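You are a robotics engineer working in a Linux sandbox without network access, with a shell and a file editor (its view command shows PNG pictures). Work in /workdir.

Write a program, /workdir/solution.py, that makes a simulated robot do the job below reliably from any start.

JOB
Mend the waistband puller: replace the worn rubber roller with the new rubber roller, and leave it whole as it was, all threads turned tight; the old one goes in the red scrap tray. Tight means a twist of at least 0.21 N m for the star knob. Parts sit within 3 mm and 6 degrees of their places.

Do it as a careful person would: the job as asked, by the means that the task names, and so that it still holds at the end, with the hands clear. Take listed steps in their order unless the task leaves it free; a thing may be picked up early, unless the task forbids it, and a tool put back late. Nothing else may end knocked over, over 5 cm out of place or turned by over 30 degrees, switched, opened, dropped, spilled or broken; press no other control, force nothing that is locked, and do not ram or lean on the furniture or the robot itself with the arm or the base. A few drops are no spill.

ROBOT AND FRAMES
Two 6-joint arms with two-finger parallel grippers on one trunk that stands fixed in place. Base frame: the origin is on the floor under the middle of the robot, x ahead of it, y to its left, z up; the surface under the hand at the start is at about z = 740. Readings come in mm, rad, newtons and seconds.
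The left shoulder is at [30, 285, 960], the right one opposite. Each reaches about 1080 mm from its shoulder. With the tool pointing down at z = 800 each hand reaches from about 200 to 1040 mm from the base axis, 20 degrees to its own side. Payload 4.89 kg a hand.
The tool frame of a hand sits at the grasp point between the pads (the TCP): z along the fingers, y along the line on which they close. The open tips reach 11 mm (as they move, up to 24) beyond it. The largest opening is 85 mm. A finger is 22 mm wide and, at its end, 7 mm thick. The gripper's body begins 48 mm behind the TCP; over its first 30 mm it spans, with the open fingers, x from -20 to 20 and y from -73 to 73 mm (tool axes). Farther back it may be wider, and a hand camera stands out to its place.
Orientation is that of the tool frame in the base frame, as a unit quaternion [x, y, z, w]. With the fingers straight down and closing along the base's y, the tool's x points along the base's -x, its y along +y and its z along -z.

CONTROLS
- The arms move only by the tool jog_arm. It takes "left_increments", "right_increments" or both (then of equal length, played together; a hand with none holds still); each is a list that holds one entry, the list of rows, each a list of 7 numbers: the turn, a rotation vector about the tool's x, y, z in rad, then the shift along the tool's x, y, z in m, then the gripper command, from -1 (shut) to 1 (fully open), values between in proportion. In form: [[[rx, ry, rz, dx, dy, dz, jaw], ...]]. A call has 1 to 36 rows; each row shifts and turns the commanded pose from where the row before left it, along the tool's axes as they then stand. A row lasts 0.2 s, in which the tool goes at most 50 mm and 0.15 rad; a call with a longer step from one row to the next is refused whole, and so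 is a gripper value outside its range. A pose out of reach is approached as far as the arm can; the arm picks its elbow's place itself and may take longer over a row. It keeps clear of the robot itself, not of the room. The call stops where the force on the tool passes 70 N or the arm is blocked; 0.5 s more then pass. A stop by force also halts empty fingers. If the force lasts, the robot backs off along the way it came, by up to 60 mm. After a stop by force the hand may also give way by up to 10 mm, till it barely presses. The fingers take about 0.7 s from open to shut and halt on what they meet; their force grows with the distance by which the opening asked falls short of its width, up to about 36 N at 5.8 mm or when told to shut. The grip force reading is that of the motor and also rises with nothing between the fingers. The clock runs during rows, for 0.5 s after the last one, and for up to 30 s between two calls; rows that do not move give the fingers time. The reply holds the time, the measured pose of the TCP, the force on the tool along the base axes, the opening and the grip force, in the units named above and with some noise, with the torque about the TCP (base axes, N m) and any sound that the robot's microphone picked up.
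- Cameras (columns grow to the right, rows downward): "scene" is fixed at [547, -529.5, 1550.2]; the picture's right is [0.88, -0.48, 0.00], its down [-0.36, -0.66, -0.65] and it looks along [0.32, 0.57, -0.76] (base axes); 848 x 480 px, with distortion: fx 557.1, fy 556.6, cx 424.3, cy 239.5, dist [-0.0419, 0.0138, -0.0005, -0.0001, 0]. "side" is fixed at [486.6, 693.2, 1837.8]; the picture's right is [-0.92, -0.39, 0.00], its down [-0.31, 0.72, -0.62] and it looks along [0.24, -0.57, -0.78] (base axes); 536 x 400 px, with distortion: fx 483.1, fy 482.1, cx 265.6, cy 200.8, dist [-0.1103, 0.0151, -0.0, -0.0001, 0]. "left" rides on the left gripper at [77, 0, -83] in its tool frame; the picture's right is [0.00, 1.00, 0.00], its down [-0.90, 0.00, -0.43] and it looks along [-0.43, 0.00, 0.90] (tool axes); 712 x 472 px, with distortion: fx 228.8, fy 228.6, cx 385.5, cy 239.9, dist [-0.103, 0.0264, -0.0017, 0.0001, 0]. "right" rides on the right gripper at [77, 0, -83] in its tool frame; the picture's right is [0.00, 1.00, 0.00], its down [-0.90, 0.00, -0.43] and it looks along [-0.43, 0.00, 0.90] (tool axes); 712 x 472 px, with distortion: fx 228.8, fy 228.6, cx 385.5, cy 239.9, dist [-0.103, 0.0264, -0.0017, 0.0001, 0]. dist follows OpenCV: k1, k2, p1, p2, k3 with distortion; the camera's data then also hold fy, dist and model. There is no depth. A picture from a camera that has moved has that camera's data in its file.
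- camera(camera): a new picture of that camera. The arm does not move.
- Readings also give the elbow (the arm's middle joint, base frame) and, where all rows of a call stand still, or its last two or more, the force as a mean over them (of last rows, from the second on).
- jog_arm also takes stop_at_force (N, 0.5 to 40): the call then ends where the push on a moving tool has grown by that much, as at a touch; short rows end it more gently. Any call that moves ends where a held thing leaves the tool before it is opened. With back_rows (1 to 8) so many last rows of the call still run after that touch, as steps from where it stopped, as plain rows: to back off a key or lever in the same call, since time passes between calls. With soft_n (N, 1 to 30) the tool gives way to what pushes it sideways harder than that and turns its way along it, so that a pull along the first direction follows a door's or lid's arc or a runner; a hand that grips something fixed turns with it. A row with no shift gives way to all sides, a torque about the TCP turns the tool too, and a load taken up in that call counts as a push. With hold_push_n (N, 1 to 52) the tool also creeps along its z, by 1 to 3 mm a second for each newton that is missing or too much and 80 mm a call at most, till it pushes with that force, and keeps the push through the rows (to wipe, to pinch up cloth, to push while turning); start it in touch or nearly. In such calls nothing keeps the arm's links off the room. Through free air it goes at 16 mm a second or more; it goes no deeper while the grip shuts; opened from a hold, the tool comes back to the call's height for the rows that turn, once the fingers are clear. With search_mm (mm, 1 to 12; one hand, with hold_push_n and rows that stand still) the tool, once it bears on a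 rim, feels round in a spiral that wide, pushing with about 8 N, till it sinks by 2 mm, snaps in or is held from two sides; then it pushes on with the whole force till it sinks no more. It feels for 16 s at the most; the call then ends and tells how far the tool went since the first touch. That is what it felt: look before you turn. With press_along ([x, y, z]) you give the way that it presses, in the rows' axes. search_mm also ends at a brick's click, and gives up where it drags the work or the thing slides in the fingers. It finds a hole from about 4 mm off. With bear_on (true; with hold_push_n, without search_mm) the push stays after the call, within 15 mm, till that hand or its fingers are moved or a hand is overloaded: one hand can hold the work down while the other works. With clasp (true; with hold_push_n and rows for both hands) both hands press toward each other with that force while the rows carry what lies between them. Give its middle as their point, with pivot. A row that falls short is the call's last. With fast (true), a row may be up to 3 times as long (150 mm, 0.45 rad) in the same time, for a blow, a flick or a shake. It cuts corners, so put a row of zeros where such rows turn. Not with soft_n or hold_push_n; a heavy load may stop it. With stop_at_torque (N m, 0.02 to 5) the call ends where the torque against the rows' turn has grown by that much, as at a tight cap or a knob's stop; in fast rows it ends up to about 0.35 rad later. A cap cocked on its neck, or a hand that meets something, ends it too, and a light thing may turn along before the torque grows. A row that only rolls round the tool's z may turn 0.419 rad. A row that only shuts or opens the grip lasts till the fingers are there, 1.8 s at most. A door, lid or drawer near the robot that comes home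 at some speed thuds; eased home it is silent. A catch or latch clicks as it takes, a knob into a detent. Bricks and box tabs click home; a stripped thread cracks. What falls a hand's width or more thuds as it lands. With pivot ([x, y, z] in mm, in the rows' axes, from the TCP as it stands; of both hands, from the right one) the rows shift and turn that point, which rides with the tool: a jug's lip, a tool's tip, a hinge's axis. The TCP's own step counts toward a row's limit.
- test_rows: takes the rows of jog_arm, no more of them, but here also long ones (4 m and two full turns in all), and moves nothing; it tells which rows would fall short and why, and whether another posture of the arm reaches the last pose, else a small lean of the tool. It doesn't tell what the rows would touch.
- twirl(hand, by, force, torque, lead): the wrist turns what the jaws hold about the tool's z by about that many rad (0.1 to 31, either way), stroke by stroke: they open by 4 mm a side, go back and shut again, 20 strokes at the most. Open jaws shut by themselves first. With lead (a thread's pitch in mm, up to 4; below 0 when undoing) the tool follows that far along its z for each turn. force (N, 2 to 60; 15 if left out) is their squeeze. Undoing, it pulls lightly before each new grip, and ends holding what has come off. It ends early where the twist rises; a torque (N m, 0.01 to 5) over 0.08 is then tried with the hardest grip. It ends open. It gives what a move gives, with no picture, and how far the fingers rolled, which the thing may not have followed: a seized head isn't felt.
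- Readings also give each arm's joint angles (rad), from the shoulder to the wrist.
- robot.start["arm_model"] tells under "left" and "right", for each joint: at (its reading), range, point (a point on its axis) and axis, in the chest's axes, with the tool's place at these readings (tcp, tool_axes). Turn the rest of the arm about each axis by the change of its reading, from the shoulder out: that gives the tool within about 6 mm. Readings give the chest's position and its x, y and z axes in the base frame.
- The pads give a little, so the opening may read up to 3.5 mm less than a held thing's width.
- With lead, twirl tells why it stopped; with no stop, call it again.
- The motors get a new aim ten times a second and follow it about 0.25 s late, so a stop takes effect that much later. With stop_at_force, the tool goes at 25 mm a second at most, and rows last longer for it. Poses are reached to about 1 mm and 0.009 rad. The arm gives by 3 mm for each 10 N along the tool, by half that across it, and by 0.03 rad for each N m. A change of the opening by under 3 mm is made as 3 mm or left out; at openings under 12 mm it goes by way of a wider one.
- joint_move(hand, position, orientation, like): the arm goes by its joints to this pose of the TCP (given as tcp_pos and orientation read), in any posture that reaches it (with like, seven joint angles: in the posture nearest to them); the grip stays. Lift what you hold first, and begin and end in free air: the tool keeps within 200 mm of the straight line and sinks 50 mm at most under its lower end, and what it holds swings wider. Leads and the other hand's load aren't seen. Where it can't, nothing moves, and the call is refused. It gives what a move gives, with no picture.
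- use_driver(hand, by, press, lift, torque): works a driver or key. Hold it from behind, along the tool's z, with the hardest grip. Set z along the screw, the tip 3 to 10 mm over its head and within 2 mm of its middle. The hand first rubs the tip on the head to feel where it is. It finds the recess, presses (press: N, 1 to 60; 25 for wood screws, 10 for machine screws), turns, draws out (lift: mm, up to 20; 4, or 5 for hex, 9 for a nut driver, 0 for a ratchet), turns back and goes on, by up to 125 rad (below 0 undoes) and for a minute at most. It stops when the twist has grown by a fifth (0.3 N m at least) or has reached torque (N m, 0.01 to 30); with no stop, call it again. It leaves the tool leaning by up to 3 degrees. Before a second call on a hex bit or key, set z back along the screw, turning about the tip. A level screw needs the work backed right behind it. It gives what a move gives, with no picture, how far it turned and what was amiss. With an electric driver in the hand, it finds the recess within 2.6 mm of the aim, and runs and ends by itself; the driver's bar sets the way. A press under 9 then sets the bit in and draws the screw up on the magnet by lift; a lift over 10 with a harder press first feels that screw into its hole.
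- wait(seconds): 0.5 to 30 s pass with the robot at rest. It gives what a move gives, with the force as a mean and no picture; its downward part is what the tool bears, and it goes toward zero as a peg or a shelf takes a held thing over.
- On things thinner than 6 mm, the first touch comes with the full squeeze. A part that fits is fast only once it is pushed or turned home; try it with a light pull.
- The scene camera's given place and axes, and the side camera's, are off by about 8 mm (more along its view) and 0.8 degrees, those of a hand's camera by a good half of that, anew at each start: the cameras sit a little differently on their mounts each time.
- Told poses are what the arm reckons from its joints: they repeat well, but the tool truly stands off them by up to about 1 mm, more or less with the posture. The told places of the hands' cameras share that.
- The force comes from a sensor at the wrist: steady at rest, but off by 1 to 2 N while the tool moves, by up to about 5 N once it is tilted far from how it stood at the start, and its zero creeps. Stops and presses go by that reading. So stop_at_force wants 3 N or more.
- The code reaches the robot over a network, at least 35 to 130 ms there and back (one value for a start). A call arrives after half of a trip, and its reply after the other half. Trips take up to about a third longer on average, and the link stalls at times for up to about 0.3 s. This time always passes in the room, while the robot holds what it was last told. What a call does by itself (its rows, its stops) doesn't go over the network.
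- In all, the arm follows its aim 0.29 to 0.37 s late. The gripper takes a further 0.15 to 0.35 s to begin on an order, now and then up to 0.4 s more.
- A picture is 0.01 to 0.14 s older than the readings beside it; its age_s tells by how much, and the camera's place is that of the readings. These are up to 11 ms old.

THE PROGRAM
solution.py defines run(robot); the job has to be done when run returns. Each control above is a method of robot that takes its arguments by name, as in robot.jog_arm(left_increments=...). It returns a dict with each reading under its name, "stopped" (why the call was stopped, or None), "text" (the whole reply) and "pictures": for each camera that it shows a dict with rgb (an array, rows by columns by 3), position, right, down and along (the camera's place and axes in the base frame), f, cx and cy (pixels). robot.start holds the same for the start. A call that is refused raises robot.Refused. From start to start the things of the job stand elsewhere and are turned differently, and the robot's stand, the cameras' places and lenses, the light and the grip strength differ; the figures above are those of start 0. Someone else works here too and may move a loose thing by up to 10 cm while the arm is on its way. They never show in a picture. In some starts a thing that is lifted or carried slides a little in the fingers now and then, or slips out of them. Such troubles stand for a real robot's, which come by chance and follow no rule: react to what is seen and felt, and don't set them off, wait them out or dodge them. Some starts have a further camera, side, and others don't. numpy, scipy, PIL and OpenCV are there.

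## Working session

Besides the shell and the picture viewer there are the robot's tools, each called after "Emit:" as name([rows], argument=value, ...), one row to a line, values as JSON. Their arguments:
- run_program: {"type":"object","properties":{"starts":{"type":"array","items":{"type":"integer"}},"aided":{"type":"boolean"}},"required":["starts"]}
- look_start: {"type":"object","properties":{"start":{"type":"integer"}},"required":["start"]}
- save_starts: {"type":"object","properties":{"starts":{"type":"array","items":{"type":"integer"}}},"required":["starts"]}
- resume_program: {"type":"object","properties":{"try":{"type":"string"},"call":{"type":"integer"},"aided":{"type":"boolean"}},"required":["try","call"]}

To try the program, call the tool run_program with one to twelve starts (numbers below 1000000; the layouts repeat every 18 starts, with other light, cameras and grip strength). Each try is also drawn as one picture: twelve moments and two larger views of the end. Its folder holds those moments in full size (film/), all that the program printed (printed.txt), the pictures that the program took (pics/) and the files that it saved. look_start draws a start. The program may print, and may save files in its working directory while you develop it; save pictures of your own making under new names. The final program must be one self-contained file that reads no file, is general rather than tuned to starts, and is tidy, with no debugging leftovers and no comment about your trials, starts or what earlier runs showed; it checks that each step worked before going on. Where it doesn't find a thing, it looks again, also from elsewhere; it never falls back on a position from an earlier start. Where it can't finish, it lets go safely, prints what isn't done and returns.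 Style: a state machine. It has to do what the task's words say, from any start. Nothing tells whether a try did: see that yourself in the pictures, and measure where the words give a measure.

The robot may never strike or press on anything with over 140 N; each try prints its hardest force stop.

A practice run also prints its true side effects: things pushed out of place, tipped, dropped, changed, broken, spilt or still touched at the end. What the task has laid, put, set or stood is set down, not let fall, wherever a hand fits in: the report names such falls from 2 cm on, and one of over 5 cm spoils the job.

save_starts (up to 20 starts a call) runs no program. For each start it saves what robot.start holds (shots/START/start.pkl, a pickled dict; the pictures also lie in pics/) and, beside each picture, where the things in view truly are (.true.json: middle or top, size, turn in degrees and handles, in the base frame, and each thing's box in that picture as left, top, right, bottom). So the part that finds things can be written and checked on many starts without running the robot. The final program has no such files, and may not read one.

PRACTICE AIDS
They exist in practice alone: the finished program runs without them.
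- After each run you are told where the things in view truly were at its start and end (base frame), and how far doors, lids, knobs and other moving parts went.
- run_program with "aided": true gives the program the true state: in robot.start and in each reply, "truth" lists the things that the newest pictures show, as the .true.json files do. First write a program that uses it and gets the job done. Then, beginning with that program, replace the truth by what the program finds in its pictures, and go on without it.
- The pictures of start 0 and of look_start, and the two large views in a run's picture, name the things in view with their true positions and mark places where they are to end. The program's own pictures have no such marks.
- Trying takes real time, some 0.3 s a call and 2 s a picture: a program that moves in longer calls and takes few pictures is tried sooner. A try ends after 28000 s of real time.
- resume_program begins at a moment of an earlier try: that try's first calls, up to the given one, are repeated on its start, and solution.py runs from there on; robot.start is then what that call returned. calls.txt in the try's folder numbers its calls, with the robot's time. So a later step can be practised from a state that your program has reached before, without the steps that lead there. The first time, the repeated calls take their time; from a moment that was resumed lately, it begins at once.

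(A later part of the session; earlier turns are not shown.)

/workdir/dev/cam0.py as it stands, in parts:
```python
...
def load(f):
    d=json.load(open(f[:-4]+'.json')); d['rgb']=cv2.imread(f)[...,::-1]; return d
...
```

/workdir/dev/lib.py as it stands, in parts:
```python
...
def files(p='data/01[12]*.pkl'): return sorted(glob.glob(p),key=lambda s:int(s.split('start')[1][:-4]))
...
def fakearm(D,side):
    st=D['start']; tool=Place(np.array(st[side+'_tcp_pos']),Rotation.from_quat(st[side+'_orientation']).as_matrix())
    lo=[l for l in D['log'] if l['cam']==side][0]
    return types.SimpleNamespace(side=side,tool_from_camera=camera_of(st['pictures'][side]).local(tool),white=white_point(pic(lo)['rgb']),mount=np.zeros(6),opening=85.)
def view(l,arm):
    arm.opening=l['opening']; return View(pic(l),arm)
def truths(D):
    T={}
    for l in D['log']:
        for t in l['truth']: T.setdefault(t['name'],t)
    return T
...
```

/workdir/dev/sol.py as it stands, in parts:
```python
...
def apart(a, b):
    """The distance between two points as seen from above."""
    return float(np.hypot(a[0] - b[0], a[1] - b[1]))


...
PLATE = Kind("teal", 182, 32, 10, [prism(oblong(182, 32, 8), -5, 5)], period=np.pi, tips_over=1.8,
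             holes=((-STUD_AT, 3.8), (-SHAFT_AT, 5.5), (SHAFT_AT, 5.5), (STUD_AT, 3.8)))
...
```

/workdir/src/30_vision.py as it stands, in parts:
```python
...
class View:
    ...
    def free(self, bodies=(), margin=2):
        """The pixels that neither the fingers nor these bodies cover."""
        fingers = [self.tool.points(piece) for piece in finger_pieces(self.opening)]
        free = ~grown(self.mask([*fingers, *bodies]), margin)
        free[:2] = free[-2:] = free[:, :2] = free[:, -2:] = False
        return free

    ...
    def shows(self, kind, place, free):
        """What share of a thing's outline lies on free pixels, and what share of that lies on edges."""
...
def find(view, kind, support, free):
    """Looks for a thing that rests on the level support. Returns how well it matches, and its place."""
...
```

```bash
    def __init__(self, bench, arms, part):
        self.bench, self.arms, self.part = bench, arms, part
        self.columns = bench.obstacles(part)
        self.hands, self.spots = {}, {}

    def effort(self, arm, pose, opening):
        """How awkward it is to come down into that pose; infinite if there is no room or no reach."""
        spare = min(arm.spare(pose), arm.spare(pose.at_height(self.bench.table + TRAVEL_HEIGHT)))
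        if spare < 4:
            return np.inf
        if opening not in self.hands:
            self.hands[opening] = np.vstack([hand_points(opening), hand_points(self.part.kind.width)])
        points = pose.place.points(self.hands[opening])
        room = clearance(points, self.columns)
        if room < 3 or points[:, 2].min() < self.bench.table + 0.5:
            return np.inf
        return (6 * abs(pose.tilt) + 1.5 * max(1 - room / 12, 0) + 0.6 * max(1 - spare / 25, 0)
                + 0.2 * abs(arm.posture(pose)[2]))

    def round_yaws(self):
        return self.bench.puller.yaw + np.arange(24) * np.pi / 12

    def grips(self, active):
        """The ways to take hold of the part, easiest first."""
        part, kind = self.part, self.part.kind
        yaws = part.place.yaw + np.array([0, np.pi]) if kind is PLATE or part.place.lean > 1 else self.round_yaws()
        tilts = TILTS[:1] if kind is KNOB and part.where == "seat" else TILTS if kind.height > 15 else TILTS[:7]
        options = []
        for arm in self.arms:
            for yaw in yaws:
                for tilt in tilts:
                    for margin, penalty in ((18, 0.0), (9, 0.8)):
                        grip = Grip(arm, yaw, tilt, kind.width + margin)
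                        effort = self.effort(arm, grip.pose(part), grip.opening)
                        options.append((effort + penalty + 0.3 * (arm is not active), grip))
        return sorted((option for option in options if option[0] < np.inf), key=lambda option: option[0])

    def parking(self):
        """Places on the bare table, clear of the rest and in reach of both arms, best first."""
        bench, kind = self.bench, self.part.kind
        rim = prism(oblong(kind.length, kind.width, kind.width / 2.01), 0, 0)
        rim = np.vstack([rim, box(np.linspace(-0.4, 0.4, 9) * kind.length, (-kind.width / 2, kind.width / 2), (0,))])
        places = []
        for x in range(560, 860, 20):
            for y in range(-220, 221, 20):
                if min(arm.spare(Pose(np.array([x, y, bench.table + TRAVEL_HEIGHT]))) for arm in self.arms) < 25:
                    continue
                for yaw in (bench.puller.yaw, bench.puller.yaw + np.pi / 2) if kind is PLATE else (0.0,):
                    place = Place.level((x, y, bench.table), yaw)
                    room = clearance(place.points(rim), self.columns)
                    if room > 25 and not bench.in_tray(place) and bench.is_bare(place.points(1.2 * rim)):
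                        twist = abs(wrap(yaw - self.part.place.yaw, np.pi)) if kind is PLATE else 0.0
                        places.append(((apart(place.pos, self.part.place.pos) + 8 * max(55 - room, 0) + 50 * twist) / 100,
                                       place.shifted(UP * kind.height / 2)))
        return sorted(places, key=lambda option: option[0])[:6]

    def targets(self, goal):
        """The places that would do for that goal, each with its drawback."""
        if goal == "seat":
            return [(0.0, self.part.seat.shifted(UP * THREAD_TURNS * THREAD_PITCH * (self.part.kind is KNOB)))]
        if goal == "tray":
            floor = self.bench.tray.place.shifted(UP * (TRAY_FLOOR + (self.part.kind.height - TRAY.height) / 2))
            return [(np.hypot(x, y) / 25, Place(floor.points((x, y, 0)), floor.axes))
                    for x in (-24, 0, 24) for y in (-10, 0, 10)]
        if goal not in self.spots:
            self.spots[goal] = self.parking()
        return self.spots[goal]

    def put(self, arm, hold, opening, goal):
        """The easiest way to bring the held part to its goal: the effort, the part's place and the hand's yaw."""
        kind, level = self.part.kind, holding(hold, np.zeros(3), 0.0)
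        options = [(np.inf, None, None)]
        if goal == "seat" and abs(level.tilt) > 0.3:
            return options[0]
        spin = level.place.then(hold).yaw
        penalty = goal == "seat" and 1.5 * (self.part.gauge not in (arm, None)) + 20 * max(abs(level.tilt) - 0.15, 0)
        for drawback, target in self.targets(goal):
            keyed = kind is PLATE or (goal == "seat" and kind.period)
            for yaw in target.yaw - spin + np.arange(0, 6.2, kind.period) if keyed else self.round_yaws()[::2]:
                effort = self.effort(arm, holding(hold, target.pos, yaw), opening)
                options.append((effort + drawback + penalty, target, yaw))
        return min(options, key=lambda option: option[0])

    def grip_for(self, goal, active):
        """The grip that makes the whole move easiest, and the effort."""
        chosen, least, known = None, np.inf, {}
        for effort, grip in self.grips(active):
            if effort >= least:
                break
            hold = right_way_up(grip.pose(self.part).place.local(self.part.place))
            any_yaw = self.part.place.lean < 1 and not (self.part.kind is PLATE or goal == "seat" and self.part.kind.period)
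            like = replace(grip, yaw=0.0) if any_yaw else grip
            if like not in known:
                known[like] = self.put(grip.arm, hold, grip.opening, goal)[0]
            if effort + known[like] < least:
                chosen, least = grip, effort + known[like]
        return chosen, least


E
cat > src/60_job.py <<'E'
# ------------------------------------------------------------------------------- the state machine

class Job:
    """Each state is a method that does one step and returns the next state."""
    MOST_TROUBLES, MOST_PLANS = 20, 80

    def __init__(self, robot):
        self.robot, self.bench = robot, Bench()
        self.arms = [Arm(robot, "left"), Arm(robot, "right")]
        self.arm = self.arms[0]
        self.part = self.goal = self.grip = None  # the move in hand
        self.hold = None                          # the part's place in the tool frame
        self.target = self.put_pose = None        # where it is going, and the hand's pose there
        self.troubles = self.plans = self.misses = 0

    def work(self):
        state = self.survey
        while state:
            try:
                state = state()
            except (Trouble, self.robot.Refused) as trouble:
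                print(f"{state.__name__}: {trouble}")
                self.troubles += 1
                hopeless = self.troubles > self.MOST_TROUBLES or not self.bench.overviews
                state = None if state == self.give_up else self.give_up if hopeless else self.recover

    # ---- getting about

    @property
    def travel_height(self):
        return self.bench.table + TRAVEL_HEIGHT

    def holds(self):
        return self.arm.read("grip_force") > 10 and abs(self.arm.opening - self.part.kind.width) < 6

    def is_clear(self, arm, poses, margin):
        """Whether the hand, and what it holds, can go straight from each pose to the next."""
        points = hand_points(arm.opening)
        if self.hold and arm is self.arm:
            points = np.vstack([points, self.hold.points(np.vstack(self.part.kind.pieces))])
        columns = self.bench.obstacles(self.part if self.hold else None)
        poses = [arm.unwound(pose) for pose in poses]
        for start, end in zip(poses, poses[1:]):
            count = int(np.linalg.norm(end.pos - start.pos) / 15 + abs(end.yaw - start.yaw) / 0.15) + 2
            for pose in (start.toward(end, share) for share in np.linspace(0, 1, count)):
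                if arm.posture(pose)[1] < 0 or clearance(pose.place.points(points), columns) < margin:
                    return False
        return True

    def travel(self, arm, pose):
        """Brings a hand to a pose over the table, round the card if need be, with the other arm out of the way."""
        for other in self.arms:
            if other is not arm and apart(other.aim.pos, other.home.pos) > 5:
                self.travel_alone(other, other.home)
        self.travel_alone(arm, pose)

    def travel_alone(self, arm, pose):
        start = arm.pose
        routes = [[pose]] + [[start.shifted((-back, 0, 0)), pose.shifted((-back, 0, 0)), pose] for back in (50, 100, 180)]
        clear = (route for margin in (20, 8, 2) for route in routes
                 if not self.bench.puller or self.is_clear(arm, [start] + route, margin))
        for step in next(clear, routes[-1]):
            arm.go(step)

    def lookouts(self):
        """Poses from which the hands' cameras take in the whole table."""
        return [(arm, Pose(np.array([x, y * arm.sign, self.bench.table + z]), yaw * arm.sign, tilt))
                for x, y, z, yaw, tilt in ((560, 170, 290, 0, 0.5), (600, 60, 330, 0, 0.3), (620, 330, 280, -0.5, 0.3),
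                                           (680, 330, 280, 0.7, 0.2), (560, 170, 280, 0, 0))
                for arm in self.arms]

    def poses_round(self, arm, point):
        """Poses from which a hand's camera sees that point from four sides."""
        swing = heading(point - arm.shoulder)
        for side, height in ((0, 175), (-1.45, 190), (1.45, 190), (2.7 * arm.sign, 210)):
            for back in range(50, 260, 10):
                pose = Pose(point - about_z(swing)[:, 0] * back + about_z(swing + side)[:, 0] * 40, swing + side)
                pose = pose.at_height(self.bench.table + height)
                if arm.spare(pose) > 15 and self.is_clear(arm, [pose, pose], 30):
                    yield pose
                    break

    def look_from(self, arm, pose):
        self.travel(arm, pose)
        arm.set_opening(85)
        return arm.look()

    # ---- finding things

    def survey(self):
        """Finds the puller and the card from afar."""
        bench, views = self.bench, []
        for arm, pose in self.lookouts():
            arm.go(pose)
            views.append(arm.look())
            if len(views) % 2:
                continue
            match, plate = best(find(view, PLATE, bench.table + POST_TOP, view.free()) for view in views)
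            if match > 0.6:
                bench.set_puller(Place.level((*plate.pos[:2], bench.table), plate.yaw))
                hidden = bench.solids(bench.others()) + bench.frame()
                match, card = best(find_card(view, bench.table, view.free(hidden)) for view in views)
                bench.card = card if match > 0.4 else None
            if bench.card:
                break
            for other in self.arms:
                other.go(other.home)
        if not bench.puller:
            raise Trouble("the puller is nowhere to be seen")
        self.views = views
        return self.gauge

    def gauge(self):
        """Looks at the puller from all sides with each hand, to place it and to learn how the cameras sit."""
        bench, far, near = self.bench, self.views, []
        for arm in sorted(self.arms, key=lambda arm: -apart(arm.shoulder, bench.puller.pos)):
            near += [self.look_from(arm, pose) for pose in self.poses_round(arm, bench.puller.pos)]
            self.arm = arm
        self.calibrate(far + near)
        self.feel_table()
        self.calibrate(far + near)
        bench.orient_puller(far + near)
        if bench.card:
            bench.refit_card(far + near)
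        bench.overviews = far
        for thing in (bench.tray, bench.new):
            bench.spot(thing, far + near)
        return self.choose

    def calibrate(self, views):
        bench = self.bench
        for arm in sorted(self.arms, key=lambda arm: arm is self.arm):
            result = calibrate([view for view in views if view.arm is arm], Place.level((*bench.puller.pos[:2], bench.table), bench.puller.yaw))
            if not result:
                raise Trouble(f"the views of the {arm.side} hand do not agree on the puller")
            bench.set_puller(result[0], [knob.yaw for knob in result[1]])

    def feel_table(self):
        """Learns the table's height by a light touch on the bearing plate."""
        bench, arm = self.bench, self.arm
        poses = [Pose(bench.puller.points((along, 0, TRAVEL_HEIGHT)), bench.puller.yaw + side)
                 for along in (-44, 44) for side in (-np.pi / 2, np.pi / 2)]
        pose = max(poses, key=lambda pose: min(arm.spare(pose), 20) - abs(arm.posture(pose)[2]))
        self.travel(arm, pose)
        arm.set_opening(0)
        touched = arm.feel(bench.table + PLATE_TOP + tip_reach(0) - 15, force=4, speed=12)
        table = arm.height - tip_reach(0) - PLATE_TOP
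        arm.go(pose)
        if not touched or abs(table - bench.table) > 15:
            raise Trouble("the bearing plate is not where it was seen")
        bench.table = table

    def search(self):
        """Looks for what is lost: round where it was last, round the puller, and then over the whole table."""
        bench = self.bench
        thing = next(thing for thing in bench.things if thing.where == "lost")
        points = [place.pos for place in (thing.place, bench.puller) if place]
        stops = [(arm, pose) for point in points for arm in sorted(self.arms, key=lambda arm: apart(arm.shoulder, point))
                 for pose in self.poses_round(arm, point)]
        for arm, pose in stops[:4] + self.lookouts()[:2] + stops[4:] + self.lookouts()[2:]:
            view = self.look_from(arm, pose)
            self.arm = arm
            if bench.spot(thing, [view]):
                return self.choose
        print(f"search: the {thing.name} is nowhere to be seen")
        return self.give_up

    # ---- deciding

    def choose(self):
        """Picks the next move from how things stand."""
        bench = self.bench
        if any(thing.where == "lost" for thing in bench.things):
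            return self.search
        if bench.worn.where == "seat":
            self.part = next(part for part in (*bench.knobs, bench.plate, bench.gear, bench.worn) if part.where == "seat")
            self.goal = "tray" if self.part is bench.worn else "table"
        elif bench.worn.where != "tray":
            self.part, self.goal = bench.worn, "tray"
        else:
            self.part = next((part for part in (bench.new, bench.gear, bench.plate, *bench.knobs) if not part.fitted), None)
            self.goal = "seat"
        self.misses = 0
        return self.plan if self.part else self.inspect

    def plan(self):
        """Picks a grip. If none serves for the whole move, the part goes to a better place on the table first."""
        self.plans += 1
        planner = Planner(self.bench, self.arms, self.part)
        self.grip, _ = planner.grip_for(self.goal, self.arm)
        if not self.grip and self.goal != "table":
            self.goal = "table"
            self.grip, _ = planner.grip_for(self.goal, self.arm)
        if not self.grip or self.plans > self.MOST_PLANS:
            print(f"plan: there is no way to move the {self.part.name}")
            return self.give_up
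        self.arm = self.grip.arm
        return self.approach

    # ---- moving a part

    def approach(self):
        """Brings the hand over the part, and looks whether it is still there."""
        bench, part = self.bench, self.part
        expected = part.place
        view = self.look_from(self.arm, self.grip.pose(part).at_height(self.travel_height))
        if not bench.confirm(part, view, part.where, expected):
            part.where = "lost"
            bench.spot(part, [view])
            return self.choose
        before = [thing.place for thing in bench.others(part)]
        bench.notice(view, part)
        twist = wrap(part.place.yaw - expected.yaw, np.pi) if part.kind is PLATE or part.place.lean > 1 else 0.0
        unchanged = [id(thing.place) for thing in bench.others(part)] == [id(place) for place in before]
        if not unchanged or apart(part.place.pos, expected.pos) > 4 or abs(twist) > 0.08:
            return self.choose
        self.grip = replace(self.grip, yaw=self.grip.yaw + twist)
        return self.take

    def take(self):
        """Comes down round the part and shuts the fingers."""
        arm, part = self.arm, self.part
        pose = self.grip.pose(part)
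        arm.set_opening(self.grip.opening)
        arm.go(pose.at_height(self.travel_height - 5))
        if arm.feel(pose.pos[2]):
            if arm.height > pose.pos[2] + 3:
                part.where = "lost"
                raise Trouble(f"something is in the way of the fingers at the {part.name}")
            arm.feel(arm.height + 1)
        arm.set_opening(0)
        if not self.holds():
            part.where = "lost"
            raise Trouble(f"the fingers missed the {part.name}")
        seated, part.where = part.where == "seat", "hand"
        self.expect_hold()
        self.measure_hold(SETTLED)
        if seated and not part.gauge:
            for same in (part, self.bench.new) if part is self.bench.worn else (part,):
                same.seat, same.gauge = Place.level((*part.place.pos[:2], part.seat.pos[2]), part.place.yaw), arm
        if seated and part.kind is KNOB:
            return self.screw if self.goal == "seat" else self.unscrew
        return self.lift

    def expect_hold(self):
        """Takes the part to be where it was seen, but drawn into the middle between the pads and square to them."""
        place = self.part.place
        if self.part.kind is PLATE or place.lean > 1:
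            place = Place(place.pos, about_z(wrap(self.arm.aim.yaw - place.yaw, np.pi)) @ place.axes)
        hold = self.arm.place.local(place)
        self.hold = right_way_up(Place(hold.pos * (1, 0, 1), hold.axes))

    def measure_hold(self, spread):
        """Looks how the part sits between the fingers."""
        part, view = self.part, self.arm.look()
        match, hold = best(measure_hold(view, part.kind, Place(self.hold.pos, self.hold.axes @ phase), spread)
                           for phase in phases(part.kind))
        if match > 0.3:
            self.hold = hold
        part.place = view.tool.then(self.hold)
        return view

    def unscrew(self):
        arm, rolled = self.arm, 0.0
        for _ in range(8):
            more, why = arm.twirl(by=-31, force=30, lead=-THREAD_PITCH)
            rolled += more
            if "come off" in why or rolled > 2 * np.pi * (THREAD_TURNS + 3):
                break
        arm.set_opening(0)
        return self.lift

    def lift(self):
        """Draws the part straight up, off its pin or off the table."""
        if not self.holds():
            raise Trouble(f"the {self.part.name} is not between the fingers")
        if self.arm.feel(self.travel_height, force=15 if self.part.kind is KNOB else 40):
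            raise Trouble(f"the {self.part.name} does not come free")
        return self.carry

    def carry(self):
        """Brings the part over its goal, and works out the hand's pose there from how it now sits in the fingers."""
        bench, arm, part = self.bench, self.arm, self.part
        for _ in range(5):
            effort, self.target, yaw = Planner(bench, self.arms, part).put(arm, self.hold, self.grip.opening, self.goal)
            if effort == np.inf and self.goal != "table":
                self.goal = "table"
                continue
            if effort == np.inf:
                break
            self.put_pose = holding(self.hold, self.target.pos, yaw)
            if self.is_over(self.put_pose) and _:
                return self.insert if self.goal == "seat" else self.set_down
            self.travel(arm, self.put_pose.at_height(self.travel_height))
            if not self.holds():
                raise Trouble(f"the {part.name} has slipped out")
            view = self.measure_hold(SLID)
            if self.goal == "tray" and not (bench.confirm(bench.tray, view, "loose", bench.tray.place)
                                            or bench.spot(bench.tray, [view])):
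                bench.tray.where, self.goal = "lost", "table"
            bench.notice(view, part)
        raise Trouble(f"there is no place to put the {part.name}")

    def is_over(self, pose):
        now = self.arm.pose
        return apart(now.pos, pose.pos) < 12 and abs(wrap(now.yaw - pose.yaw)) < 0.3 and abs(now.tilt - pose.tilt) < 0.1

    def set_down(self):
        """Lowers the part until the table or the tray takes its weight."""
        arm, pose = self.arm, self.put_pose
        arm.go(pose.at_height(self.travel_height - 5))
        if not arm.feel(pose.pos[2] - 10, force=4) or arm.height > pose.pos[2] + 8:
            raise Trouble(f"the {self.part.name} did not come to rest where it should")
        return self.release

    def insert(self):
        """Lowers the part onto its pin. Where it lands on the pin's top, it feels round for the way in."""
        arm, part, pose = self.arm, self.part, self.put_pose
        rim = part.pin_top - (self.target.pos[2] - part.kind.height / 2)
        arm.go(pose.shifted(UP * (rim + 8)), speed=50)
        for push in (10, 14, 25, None):
            arm.feel(pose.pos[2] - 3, force=6)
            if arm.height < pose.pos[2] + 1.8 or not push:
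                break
            arm.find_hole(push, 4)
        if not self.holds():
            raise Trouble(f"the {part.name} has slipped out")
        self.measure_hold(SLID)
        if apart(part.place.pos, self.target.pos) > 5 or abs(part.place.pos[2] - self.target.pos[2]) > 2.5:
            raise Trouble(f"the {part.name} did not go home on its pin")
        return self.screw if part.kind is KNOB else self.release

    def screw(self):
        """Runs the knob down until it is tight."""
        arm, part = self.arm, self.part
        for _ in range(8):
            _, why = arm.twirl(by=31, force=30, lead=THREAD_PITCH, torque=TIGHTEN_TO)
            if "rose to the torque" in why:
                return self.test_tight
        raise Trouble(f"the {part.name} does not draw tight")

    def test_tight(self):
        """Tries the knob with the wrist: it has to be down on the plate and to bear the twist without turning."""
        arm, part = self.arm, self.part
        arm.set_opening(0)
        twist = arm.try_twist(TIGHTEN_TO)
        if twist < TIGHT:
            raise Trouble(f"the {part.name} bears only {twist:.2f} N m")
        self.target = part.seat
        return self.release

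    def release(self):
        self.arm.set_opening(self.grip.opening)
        self.part.where, self.part.place, self.hold = "lost", self.target, None
        self.arm.take_aim()
        if self.arm.feel(self.travel_height, force=10):
            raise Trouble("the hand is caught on something")
        return self.verify

    def verify(self):
        """Looks whether the part stands where it was put."""
        bench, part = self.bench, self.part
        self.arm.set_opening(85)
        view = self.arm.look()
        if bench.confirm(part, view, "loose" if self.goal == "table" else self.goal, self.target):
            part.fitted = self.goal == "seat"
        else:
            bench.spot(part, [view])
        return self.choose

    # ---- when something is amiss, and at the end

    def recover(self):
        """Frees the hand. A part that it still holds is tried once more, or else put on the table."""
        for arm in self.arms:
            arm.take_aim()
        arm, part = self.arm, self.part
        if self.hold:
            part.place = arm.place.then(self.hold)
            if self.holds() and not arm.feel(self.travel_height, force=15) and self.holds():
                self.misses += 1
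                self.goal = self.goal if self.misses < 2 else "table"
                return self.carry
            if self.holds():
                arm.feel(self.bench.table, force=4)
            part.where, self.hold = "lost", None
        if self.grip and arm.opening < self.grip.opening:
            arm.set_opening(self.grip.opening)
        if arm.height < self.travel_height - 1:
            arm.feel(self.travel_height, force=15)
        return self.choose

    def inspect(self):
        """A last look at the whole job."""
        return self.finish

    def finish(self):
        for arm in self.arms:
            self.travel_alone(arm, arm.home)
        print("Done: the new roller is in, both knobs are tight, and the worn roller is in the scrap tray.")

    def give_up(self):
        """Says what is left, sets down what the hand holds, and draws the arms back."""
        bench, arm = self.bench, self.arm
        left = [f"fit the {part.name}" for part in (bench.new, bench.gear, bench.plate, *bench.knobs) if not part.fitted]
        print("Not done:", ", ".join(["put the worn roller in the scrap tray"] * (bench.worn.where != "tray") + left))
        if self.hold:
            if self.holds():
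                arm.feel(bench.table, force=4)
            self.hold = None
            arm.set_opening(self.grip.opening)
        if arm.height < self.travel_height - 1:
            arm.feel(self.travel_height, force=15)
        for arm in self.arms:
            self.travel_alone(arm, arm.home)


def run(robot):
    Job(robot).work()
E
python3 - <<'E'
p='/workdir/src/40_arm.py'; s=open(p).read()
s=s.rstrip('\n')+'''

    def try_twist(self, torque):
        """Slowly turns what is between the fingers the tightening way, up to that torque. Returns what it bore."""
        before = self.read("ft_torque")[2]
        path = [self.aim.then(Place(np.zeros(3), about_z(0.01 * k))) for k in range(1, 31)]
        stopped = self.play(path, stop_at_torque=torque)
        return torque if stopped and "as was asked" in stopped else abs(self.read("ft_torque")[2] - before)


'''
open(p,'w').write(s)
p='/workdir/src/30_vision.py'; s=open(p).read()
s=s.replace('''def measure_hold(''','''# How far a held part may be from where it is expected: along the tool's x, y and z, its swing and its spin.
SETTLED = (3, 0.5, 0.3, 0.003, 0.3)
SLID = (5, 0.5, 4, 0.1, 0.3)


def measure_hold(''')
open(p,'w').write(s)
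E
cat > dev/hook.py <<'E'


# ---- practice only
import pickle, traceback, time, functools, os
_LOG = dict(log=[]); _LINES = []; _CTX = dict(state="", job=None, truth=None)
def say(*a): _LINES.append(" ".join(str(x) for x in a))
np.set_printoptions(precision=1, suppress=True, linewidth=200)
_NAMES = {"worn roller": "worn rubber roller", "new roller": "new rubber roller", "nylon gear": "nylon gear", "bearing plate": "bearing plate", "first star knob": "star knob", "second star knob": "star knob", "scrap tray": "red scrap tray"}
def _plain(p): return None if p is None else (p.pos, p.axes)
class _Proxy:
    def __init__(s, r): s.r = r; s.start = r.start; s.Refused = r.Refused; s.n = 0; s.t = 0
    def __getattr__(s, name):
        def call(**kw):
            s.n += 1
            r = getattr(s.r, name)(**kw); job = _CTX["job"]
            if name == "camera":
                c = kw["camera"]; p = r["pictures"][c]; arm = [a for a in job.arms if a.side == c][0]; _CTX["truth"] = r.get("truth")
                b = job.bench
                _LOG["log"].append(dict(cam=c, tag=_CTX["state"], call=s.n, truth=r.get("truth") or [], opening=arm.opening, mount=arm.mount.copy(), white=arm.white,
                    part=job.part.name if job.part else None, hold=_plain(job.hold), goal=job.goal, table=b.table, puller=_plain(b.puller), card=_plain(b.card),
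                    things={t.name: (t.where, _plain(t.place), _plain(t.seat)) for t in b.things},
                    pic={k: v for k, v in p.items() if k != "rgb"}, png=cv2.imencode(".png", p["rgb"][..., ::-1])[1]))
                say("     #%d picture %d" % (s.n, len(_LOG["log"]) - 1))
            else:
                s.t = r["t"]
                h = kw.get("hand") or ("left" if "left_increments" in kw else "right")
                opts = {k: v for k, v in kw.items() if not k.endswith("increments") and k not in ("hand", "press_along")}
                extra = [x for x in r["text"].split("\n") if not x.startswith(("left_", "right_", "t:", "chest")) and "joints allow" not in x]
                if opts or extra:
                    say("     #%d" % s.n, name, h[0], opts, r[h + "_tcp_pos"], "F", r[h + "_force"], "Tz", r[h + "_ft_torque"][2], "open", r[h + "_opening"], " | ".join(extra)[:330])
            return r
        return call
def _wrap(name):
    f = getattr(Job, name)
    @functools.wraps(f)
    def g(self):
        _CTX["state"] = name; t0 = time.process_time()
        say("%s t=%.0f #%d %s -> %s" % (name.upper(), self.robot.t, self.robot.n, self.part.name if self.part else "", self.goal))
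        try: return f(self)
        except Trouble as e: say("  TROUBLE", e); raise
        finally:
            p = self.part
            if name == "plan" and self.grip: say("     grip %s yaw %.0f tilt %.2f open %.0f goal %s cpu %.1f" % (self.grip.arm.side, np.degrees(wrap(self.grip.yaw)), self.grip.tilt, self.grip.opening, self.goal, time.process_time() - t0))
            if name == "gauge": say("     table %.1f" % self.bench.table, "puller", self.bench.puller.pos, "%.2f" % np.degrees(self.bench.puller.yaw), "card", self.bench.card and (self.bench.card.pos, round(np.degrees(self.bench.card.yaw))), [(t.name, t.where, t.place and t.place.pos) for t in (self.bench.new, self.bench.tray)])
            if name in ("approach", "take", "carry", "insert", "verify", "search") and p and p.place:
                T = [t for t in _CTX["truth"] or [] if t["name"] == _NAMES[p.name]]
                T = min(T, key=lambda t: apart(t["centre"], p.place.pos)) if T else None
                say("     est", p.where, p.place.pos, "yaw %.1f lean %.1f" % (np.degrees(p.place.yaw), np.degrees(p.place.lean)), "hold", self.hold and self.hold.pos, "true", T and (T["centre"], T["yaw"], T["tilt"]))
    setattr(Job, name, g)
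for _n in _STATES: _wrap(_n)
def _spy(name):
    f = globals()[name]
    def g(*a, **k):
        r = f(*a, **k); _CTX.setdefault("m", []).append(r[0]); return r
    globals()[name] = g
_confirm = Bench.confirm
def _c(self, thing, view, where, place):
    _CTX["m"] = []; r = _confirm(self, thing, view, where, place)
    say("     confirm", thing.name, where, r, "match %.2f" % max(_CTX["m"])); return r
Bench.confirm = _c; _spy("refine")
_spot = Bench.spot
def _s(self, thing, views):
    _CTX["m"] = []; r = _spot(self, thing, views)
    say("     spot", thing.name, r, thing.where, r and (thing.place.pos, "lean %.0f" % np.degrees(thing.place.lean)), "match %.2f" % max(_CTX["m"] + [0])); return r
Bench.spot = _s
def run(robot):
    r = _Proxy(robot); job = _CTX["job"] = Job(r)
    _LOG["start"] = {k: v for k, v in robot.start.items() if k != "pictures"}
    _LOG["start"]["pictures"] = {c: {k: v for k, v in p.items() if k != "rgb"} for c, p in robot.start["pictures"].items()}
    try: job.work()
    except Exception: traceback.print_exc(); say(traceback.format_exc())
    finally:
        open("trace.txt", "w").write("\n".join(_LINES) + "\n")
        L = _LOG["log"]
        for k in range(0, len(L), 50): pickle.dump(dict(start=_LOG["start"], log=L[k:k + 50]), open("log%d.pkl" % (k // 50), "wb"))
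E
cat > build.sh <<'E'
#!/bin/bash
# build.sh [dev]
cd /workdir
cat src/*.py > solution.py
if [ "$1" = dev ]; then
  echo; python3 - >> solution.py <<'P'
import re
s=open('/workdir/src/60_job.py').read()
defs=set(re.findall(r'    def (\w+)\(self\):',s))
st=sorted(n for n in defs if re.search(r'(return|else|state =) self\.%s\b(?![(.])'%n,s))
print('\n_STATES =',st)
P
  cat dev/hook.py >> solution.py
  [ -n "$2" ] && cat $2 >> solution.py
fi
python3 -c "import solution; print(getattr(solution,'_STATES',''))"; wc -l solution.py
E
chmod +x build.sh; ./build.sh dev; python3 dev/t4.py | cut -c1-200 | awk 'NR%3==0'
```

```text
['approach', 'carry', 'choose', 'finish', 'gauge', 'give_up', 'insert', 'inspect', 'lift', 'plan', 'recover', 'release', 'screw', 'search', 'set_down', 'survey', 'take', 'test_tight', 'unscrew', 'verify']
1485 solution.pyTraceback (most recent call last):
  File "/workdir/dev/t4.py", line 12, in <module>
    pl,th=calibrate(V,pl); out+=' cal %s %.2f'%((pl.pos-c)[:2].round(1),np.degrees(wrap(pl.yaw+np.pi/2,np.pi)))
    ^^^^^
TypeError: cannot unpack non-iterable NoneType object
```

```bash
cd /workdir; wc -l src/*; cat > dev/t5.py <<'E'
from lib import *
for f in files():
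    D=pickle.load(open(f,'rb')); T=truths(D); c=np.array(T['bearing plate']['centre'],float)
    out=f[9:-4]
    for side in ('left','right'):
        arm=fakearm(D,side); t=time.time()
        V=[view(l,arm) for l in D['log'] if l['cam']==side and l['tag'] in('lookout','calib')]
        for v in V:
            s,p=find(v,PLATE,813,v.free()); 
            out+=' %d/%d(%d,%d)'%(s*100,apart(p.pos,c),*(100*np.array(v.shows(PLATE,p,v.free())))) if p else ' -'
        out+=' |'
    print(out)
E
python3 dev/t5.py
```

```text
  116 src/10_head.py
  109 src/20_shapes.py
  315 src/30_vision.py
  166 src/40_arm.py
  283 src/50_bench.py
  419 src/60_job.py
 1408 total
start0 88/3(100,81) 53/10(100,53) 88/0(94,78) 61/11(100,61) 76/11(81,73) | 83/9(100,77) 56/13(100,54) 78/4(95,70) 53/14(100,55) 68/5(100,64) |
start1 79/7(100,77) 48/9(100,48) 83/2(94,75) 56/8(100,57) 61/9(84,65) | 82/9(100,80) 55/3(100,56) 78/6(92,71) 58/4(99,56) 65/6(100,64) |
start3 89/13(100,82) 55/16(100,59) 83/9(90,76) 58/18(100,58) 64/10(90,64) | 81/3(100,72) 59/11(100,58) 79/4(94,71) 48/12(100,47) 66/3(100,63) |
start4 87/3(100,81) 58/15(100,61) 83/5(94,74) 58/13(100,57) 68/15(88,65) | 86/5(100,76) 61/8(100,59) 65/12(99,60) 70/3(100,68) 72/4(100,67) |
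start5 82/5(100,78) 55/11(100,59) 62/16(100,61) 56/11(100,56) 70/14(80,72) | 78/7(100,78) 53/8(100,51) 76/5(94,71) 63/6(98,61) 66/6(100,66) |
start6 88/13(100,82) 58/19(100,59) 82/6(94,72) 59/19(100,57) 73/17(84,68) | 78/10(100,75) 60/7(100,61) 71/7(100,65) 60/5(100,56) 68/7(100,64) |
start8 80/8(100,73) 52/13(100,53) 65/9(100,61) 62/14(100,61) 78/11(78,75) | 90/10(100,82) 53/22(100,54) 81/7(96,73) 56/17(100,57) 70/8(100,63) |
start10 88/3(100,79) 52/12(100,53) 89/3(92,78) 61/9(100,61) 75/12(81,72) | 85/8(100,81) 54/5(100,54) 72/6(94,67) 54/2(99,49) 66/7(100,64) |
start11 87/7(100,80) 52/11(100,50) 82/5(95,72) 60/11(100,58) 69/4(86,68) | 88/5(100,76) 54/19(100,54) 84/3(94,74) 58/13(100,59) 73/5(100,67) |
start12 79/8(100,78) 55/9(100,58) 60/16(100,57) 57/7(100,55) 70/12(83,68) | 84/10(100,79) 52/5(100,51) 73/4(93,67) 51/5(100,52) 67/7(100,64) |
start13 82/4(100,74) 51/16(100,52) 84/3(95,75) 59/15(100,57) 76/11(79,73) | 85/16(100,75) 55/20(100,54) 79/7(96,71) 58/16(100,59) 72/9(100,65) |
start14 67/16(100,68) 39/17(100,30) 60/7(94,50) 49/16(100,46) 57/5(93,51) | 95/13(100,80) 65/7(100,61) 93/13(87,81) 57/5(100,53) 73/7(100,65) |
start15 79/6(100,77) 53/10(100,56) 79/0(91,74) 55/10(100,58) 64/11(88,65) | 87/4(100,83) 61/12(100,59) 64/13(99,59) 71/6(100,69) 73/5(100,67) |
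start17 82/11(100,78) 56/19(100,59) 63/9(95,60) 58/20(100,57) 76/13(79,72) | 86/9(100,81) 56/8(100,52) 65/16(100,60) 71/7(99,70) 72/8(100,67) |
```

```bash
cd /workdir && ls && wc -l src/* && cat src/10_head.py src/20_shapes.py
```

```text
build.sh
data
dev
pics
runs
shots
solution.py
src
start0
v
  116 src/10_head.py
  109 src/20_shapes.py
  315 src/30_vision.py
  166 src/40_arm.py
  283 src/50_bench.py
  419 src/60_job.py
 1408 total
"""Mend the waistband puller: swap its worn rubber roller for the new one.

The puller is taken apart from the top (two star knobs, bearing plate, nylon gear, worn roller)
and put together again in the reverse order. Every part goes through the same states:

    plan -> approach -> grip -> [unscrew] -> lift -> carry -> put -> [screw] -> verify

A state that finds something amiss raises Trouble; the machine then frees the hand, searches for
the part and plans anew. Lengths are in mm, angles in rad, forces in N, all in the base frame.
"""
from dataclasses import dataclass, replace

import cv2
import numpy as np
from scipy.optimize import least_squares
from scipy.spatial.transform import Rotation

UP = np.array([0.0, 0.0, 1.0])
TABLE_GUESS = 740.0

# The puller: distances from its middle along the plate, and heights over the table.
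SHAFT_AT, STUD_AT = 23.5, 77.0
BASE_TOP, ROLLER_TOP, POST_TOP, PLATE_TOP, KNOB_TOP = 24.0, 60.0, 73.0, 83.0, 102.0
SHAFT_TOP, STUD_TOP = 83.5, 93.0
THREAD_PITCH, THREAD_TURNS = 1.0, 6.0
TIGHT, TIGHTEN_TO = 0.21, 0.32  # N m

TRAVEL_HEIGHT = 142.0  # of the TCP over the table, so that a held part clears the knobs


class Trouble(Exception):
    """A step did not work out as it should."""


def turn(vector):
    return Rotation.from_rotvec(vector).as_matrix()


def about_z(angle):
    c, s = np.cos(angle), np.sin(angle)
    return np.array([[c, -s, 0.0], [s, c, 0.0], [0.0, 0.0, 1.0]])


def about_y(angle):
    c, s = np.cos(angle), np.sin(angle)
    return np.array([[c, 0.0, s], [0.0, 1.0, 0.0], [-s, 0.0, c]])


def wrap(angle, period=2 * np.pi):
    return (angle + period / 2) % period - period / 2


def heading(vector):
    return float(np.arctan2(vector[1], vector[0]))


def apart(a, b):
    """The distance between two points as seen from above."""
    return float(np.hypot(a[0] - b[0], a[1] - b[1]))


@dataclass(frozen=True)
class Place:
    """Where a thing is: its middle and its axes (as columns)."""
    pos: np.ndarray
    axes: np.ndarray

    @staticmethod
    def level(pos, yaw):
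        return Place(np.array(pos, float), about_z(yaw))

    @property
    def yaw(self):
        return wrap(heading(self.axes[:, 1]) - np.pi / 2)

    @property
    def lean(self):
        return float(np.arccos(np.clip(self.axes[2, 2], -1, 1)))

    def points(self, local):
        return self.pos + np.asarray(local, float) @ self.axes.T

    def then(self, local):
        """The place that is given relative to this one."""
        return Place(self.points(local.pos), self.axes @ local.axes)

    def shifted(self, shift):
        return Place(self.pos + shift, self.axes)

    def local(self, other):
        """The other place, relative to this one."""
        return Place((other.pos - self.pos) @ self.axes, self.axes.T @ other.axes)


@dataclass(frozen=True)
class Pose:
    """A hand pose with a level closing line. The camera faces yaw; the fingers lean that way by tilt."""
    pos: np.ndarray
    yaw: float = 0.0
    tilt: float = 0.0

    @property
    def place(self):
        return Place(self.pos, about_z(self.yaw) @ about_y(np.pi - self.tilt))

    def shifted(self, shift):
        return replace(self, pos=self.pos + shift)

    def at_height(self, z):
        return self.shifted(UP * (z - self.pos[2]))

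    def toward(self, other, share):
        return Pose(self.pos + share * (other.pos - self.pos), self.yaw + share * (other.yaw - self.yaw),
                    self.tilt + share * (other.tilt - self.tilt))


# ------------------------------------------------------------------------------------------ shapes

def ring(radius, count=36):
    angles = np.arange(count) * 2 * np.pi / count
    return radius * np.c_[np.cos(angles), np.sin(angles)]


def oblong(length, width, corner):
    arcs = ring(corner, 16)
    return np.vstack([arcs + (sx * (length / 2 - corner), sy * (width / 2 - corner))
                      for sx in (-1, 1) for sy in (-1, 1)])


def prism(outline, low, high):
    return np.vstack([np.c_[outline, np.full(len(outline), z)] for z in (low, high)])


def box(xs, ys, zs):
    return np.array([(x, y, z) for x in xs for y in ys for z in zs], float)


def spokes(count, root, root_width, tip, tip_width, low, high):
    """A star with an even count of points, as bars through its middle."""
    bar = np.array([(sx * r, sy * w / 2) for r, w in ((root, root_width), (tip, tip_width))
                    for sx in (-1, 1) for sy in (-1, 1)])
    return [prism(bar, low, high) @ about_z(k * 2 * np.pi / count).T for k in range(count // 2)]


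@dataclass(frozen=True, eq=False)
class Kind:
    """A sort of thing. Its own frame lies in its middle, with z up and x along its length."""
    colour: str
    length: float
    width: float
    height: float
    pieces: list             # convex bodies that make up its outline
    holes: tuple = ()        # (x, radius) of the discs on its faces that are not of its colour
    period: float = 0.0      # the turn about z after which it looks the same; 0 if it is round
    tips_over: float = 0.0   # how far over its foot the fingertips end when they grip it


KNOB = Kind("black", 31, 31, 19, [prism(ring(11.3), -4, 9.5), prism(ring(10), -9.5, -4)]
            + spokes(6, 10, 7.5, 15.4, 3.6, -4, 9.5), period=np.pi / 3, tips_over=3)
PLATE = Kind("teal", 182, 32, 10, [prism(oblong(182, 32, 8), -5, 5)], period=np.pi, tips_over=1.8,
             holes=((-STUD_AT, 3.8), (-SHAFT_AT, 5.5), (SHAFT_AT, 5.5), (STUD_AT, 3.8)))
GEAR = Kind("white", 46, 46, 12, [prism(ring(20.5), -6, 6)] + spokes(22, 20, 3.6, 23, 2, -6, 6),
            holes=((0, 5.3),), period=np.pi / 11, tips_over=2)
WORN = Kind("black", 46, 46, 36, [prism(ring(23), -18, 18)], holes=((0, 12),), tips_over=7)
NEW = replace(WORN, colour="orange")
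TRAY = Kind("red", 138, 108, 30, [prism(oblong(138, 108, 8), -15, 15)], period=np.pi)
TRAY_FLOOR = 4.0

# The instruction card leans back; its frame lies at half its height over the middle of its front foot.
CARD_RUN, CARD_DEPTH = 134.0, 193.0
CARD = Kind("white", 420, 420, 265, [np.array([(CARD_RUN * up, side, 265 * (up - 0.5)) for up in np.linspace(0, 1, 12)
                                               for side in np.linspace(-210, 210, 15)])])

# What stays of the puller when it is stripped, in its frame: x points from the steel roller to the rubber one.
FRAME = [box((-95, 95), (-35, 35), (0, BASE_TOP)), box((-114, 114), (-12, 12), (0, 8)),
         prism(ring(23) - (SHAFT_AT, 0), BASE_TOP, POST_TOP),
         *[prism(ring(8) + (x, 0), BASE_TOP, POST_TOP) for x in (-STUD_AT, STUD_AT)],
         *[prism(ring(3) + (x, 0), POST_TOP, STUD_TOP) for x in (-STUD_AT, STUD_AT)],
         *[prism(ring(5) + (x, 0), BASE_TOP, SHAFT_TOP) for x in (-SHAFT_AT, SHAFT_AT)]]


def tip_reach(opening):
    """How far the fingertips reach beyond the TCP; they swing on 57.5 mm links."""
    return np.sqrt(57.5 ** 2 - (opening / 2 - 5.5) ** 2) - 33


def finger_pieces(opening):
    """The two fingers and their links as convex bodies in the tool frame."""
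    pad, tip = opening / 2, tip_reach(opening)
    one = [box((-11, 11), (pad, pad + 7), (tip - 38, tip)),
           box((-8, 8), (pad, pad + 10), (tip - 38, tip - 6)),
           np.vstack([box((-19, 19), (pad - 1, pad + 13), (tip - 40,)), box((-19, 19), (5, 21), (-85,))]),
           box((-14, 14), (pad, pad + 30), (tip - 58, tip - 44)),
           np.vstack([box((-14, 14), (pad + 19, pad + 32), (tip - 45,)), box((-14, 14), (25, 73), (-80,))])]
    return one + [piece * (1, -1, 1) for piece in one] + [box((-20, 20), (-25, 25), (-90, -50))]


def hand_points(opening):
    """Points on the hand's outside, in the tool frame, close enough together to check clearances."""
    pad, tip = opening / 2, tip_reach(opening)
    finger = np.vstack([box(np.linspace(-11, 11, 5), (pad, pad + 7), (tip,)),
                        box((-11, 0, 11), (pad, pad + 10), np.arange(tip - 36, tip, 8)),
                        box((-19, -10, 0, 10, 19), np.linspace(pad, pad + 32, 5), (tip - 42,)),
                        box((-20, 0, 20), np.arange(3, 74, 10), (-50, -75))])
    wrist = [np.c_[ring(radius, 24), np.full(24, z)] for radius, z in ((40, -88), (42, -140), (60, -200), (60, -290))]
    camera = box(np.arange(45, 106, 6), np.arange(-15, 16, 6), (-77,))
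    connector = box((-60, -50, -40), (-16, -8, 0, 8, 16), (-78,))
    return np.vstack([finger, finger * (1, -1, 1), *wrist, camera, connector])


def column(place, length, width, top, corner=0.0, shift=(0, 0)):
    """An obstacle that stands on the table, with a rounded oblong for its footprint."""
    return (*place.points((*shift, 0))[:2], place.yaw, length / 2 - corner, width / 2 - corner, corner, top)


def clearance(points, columns):
    """The least room between the points and the columns; a millimetre above one counts as six beside it."""
    x, y, yaw, half_length, half_width, corner, top = np.array(columns).T
    dx, dy = points[:, :1] - x, points[:, 1:2] - y
    u = np.abs(dx * np.cos(yaw) + dy * np.sin(yaw)) - half_length
    v = np.abs(dy * np.cos(yaw) - dx * np.sin(yaw)) - half_width
    beside = np.hypot(np.maximum(u, 0), np.maximum(v, 0)) + np.minimum(np.maximum(u, v), 0) - corner
    return float(np.maximum(beside, 6 * (points[:, 2:] - top)).min())
```

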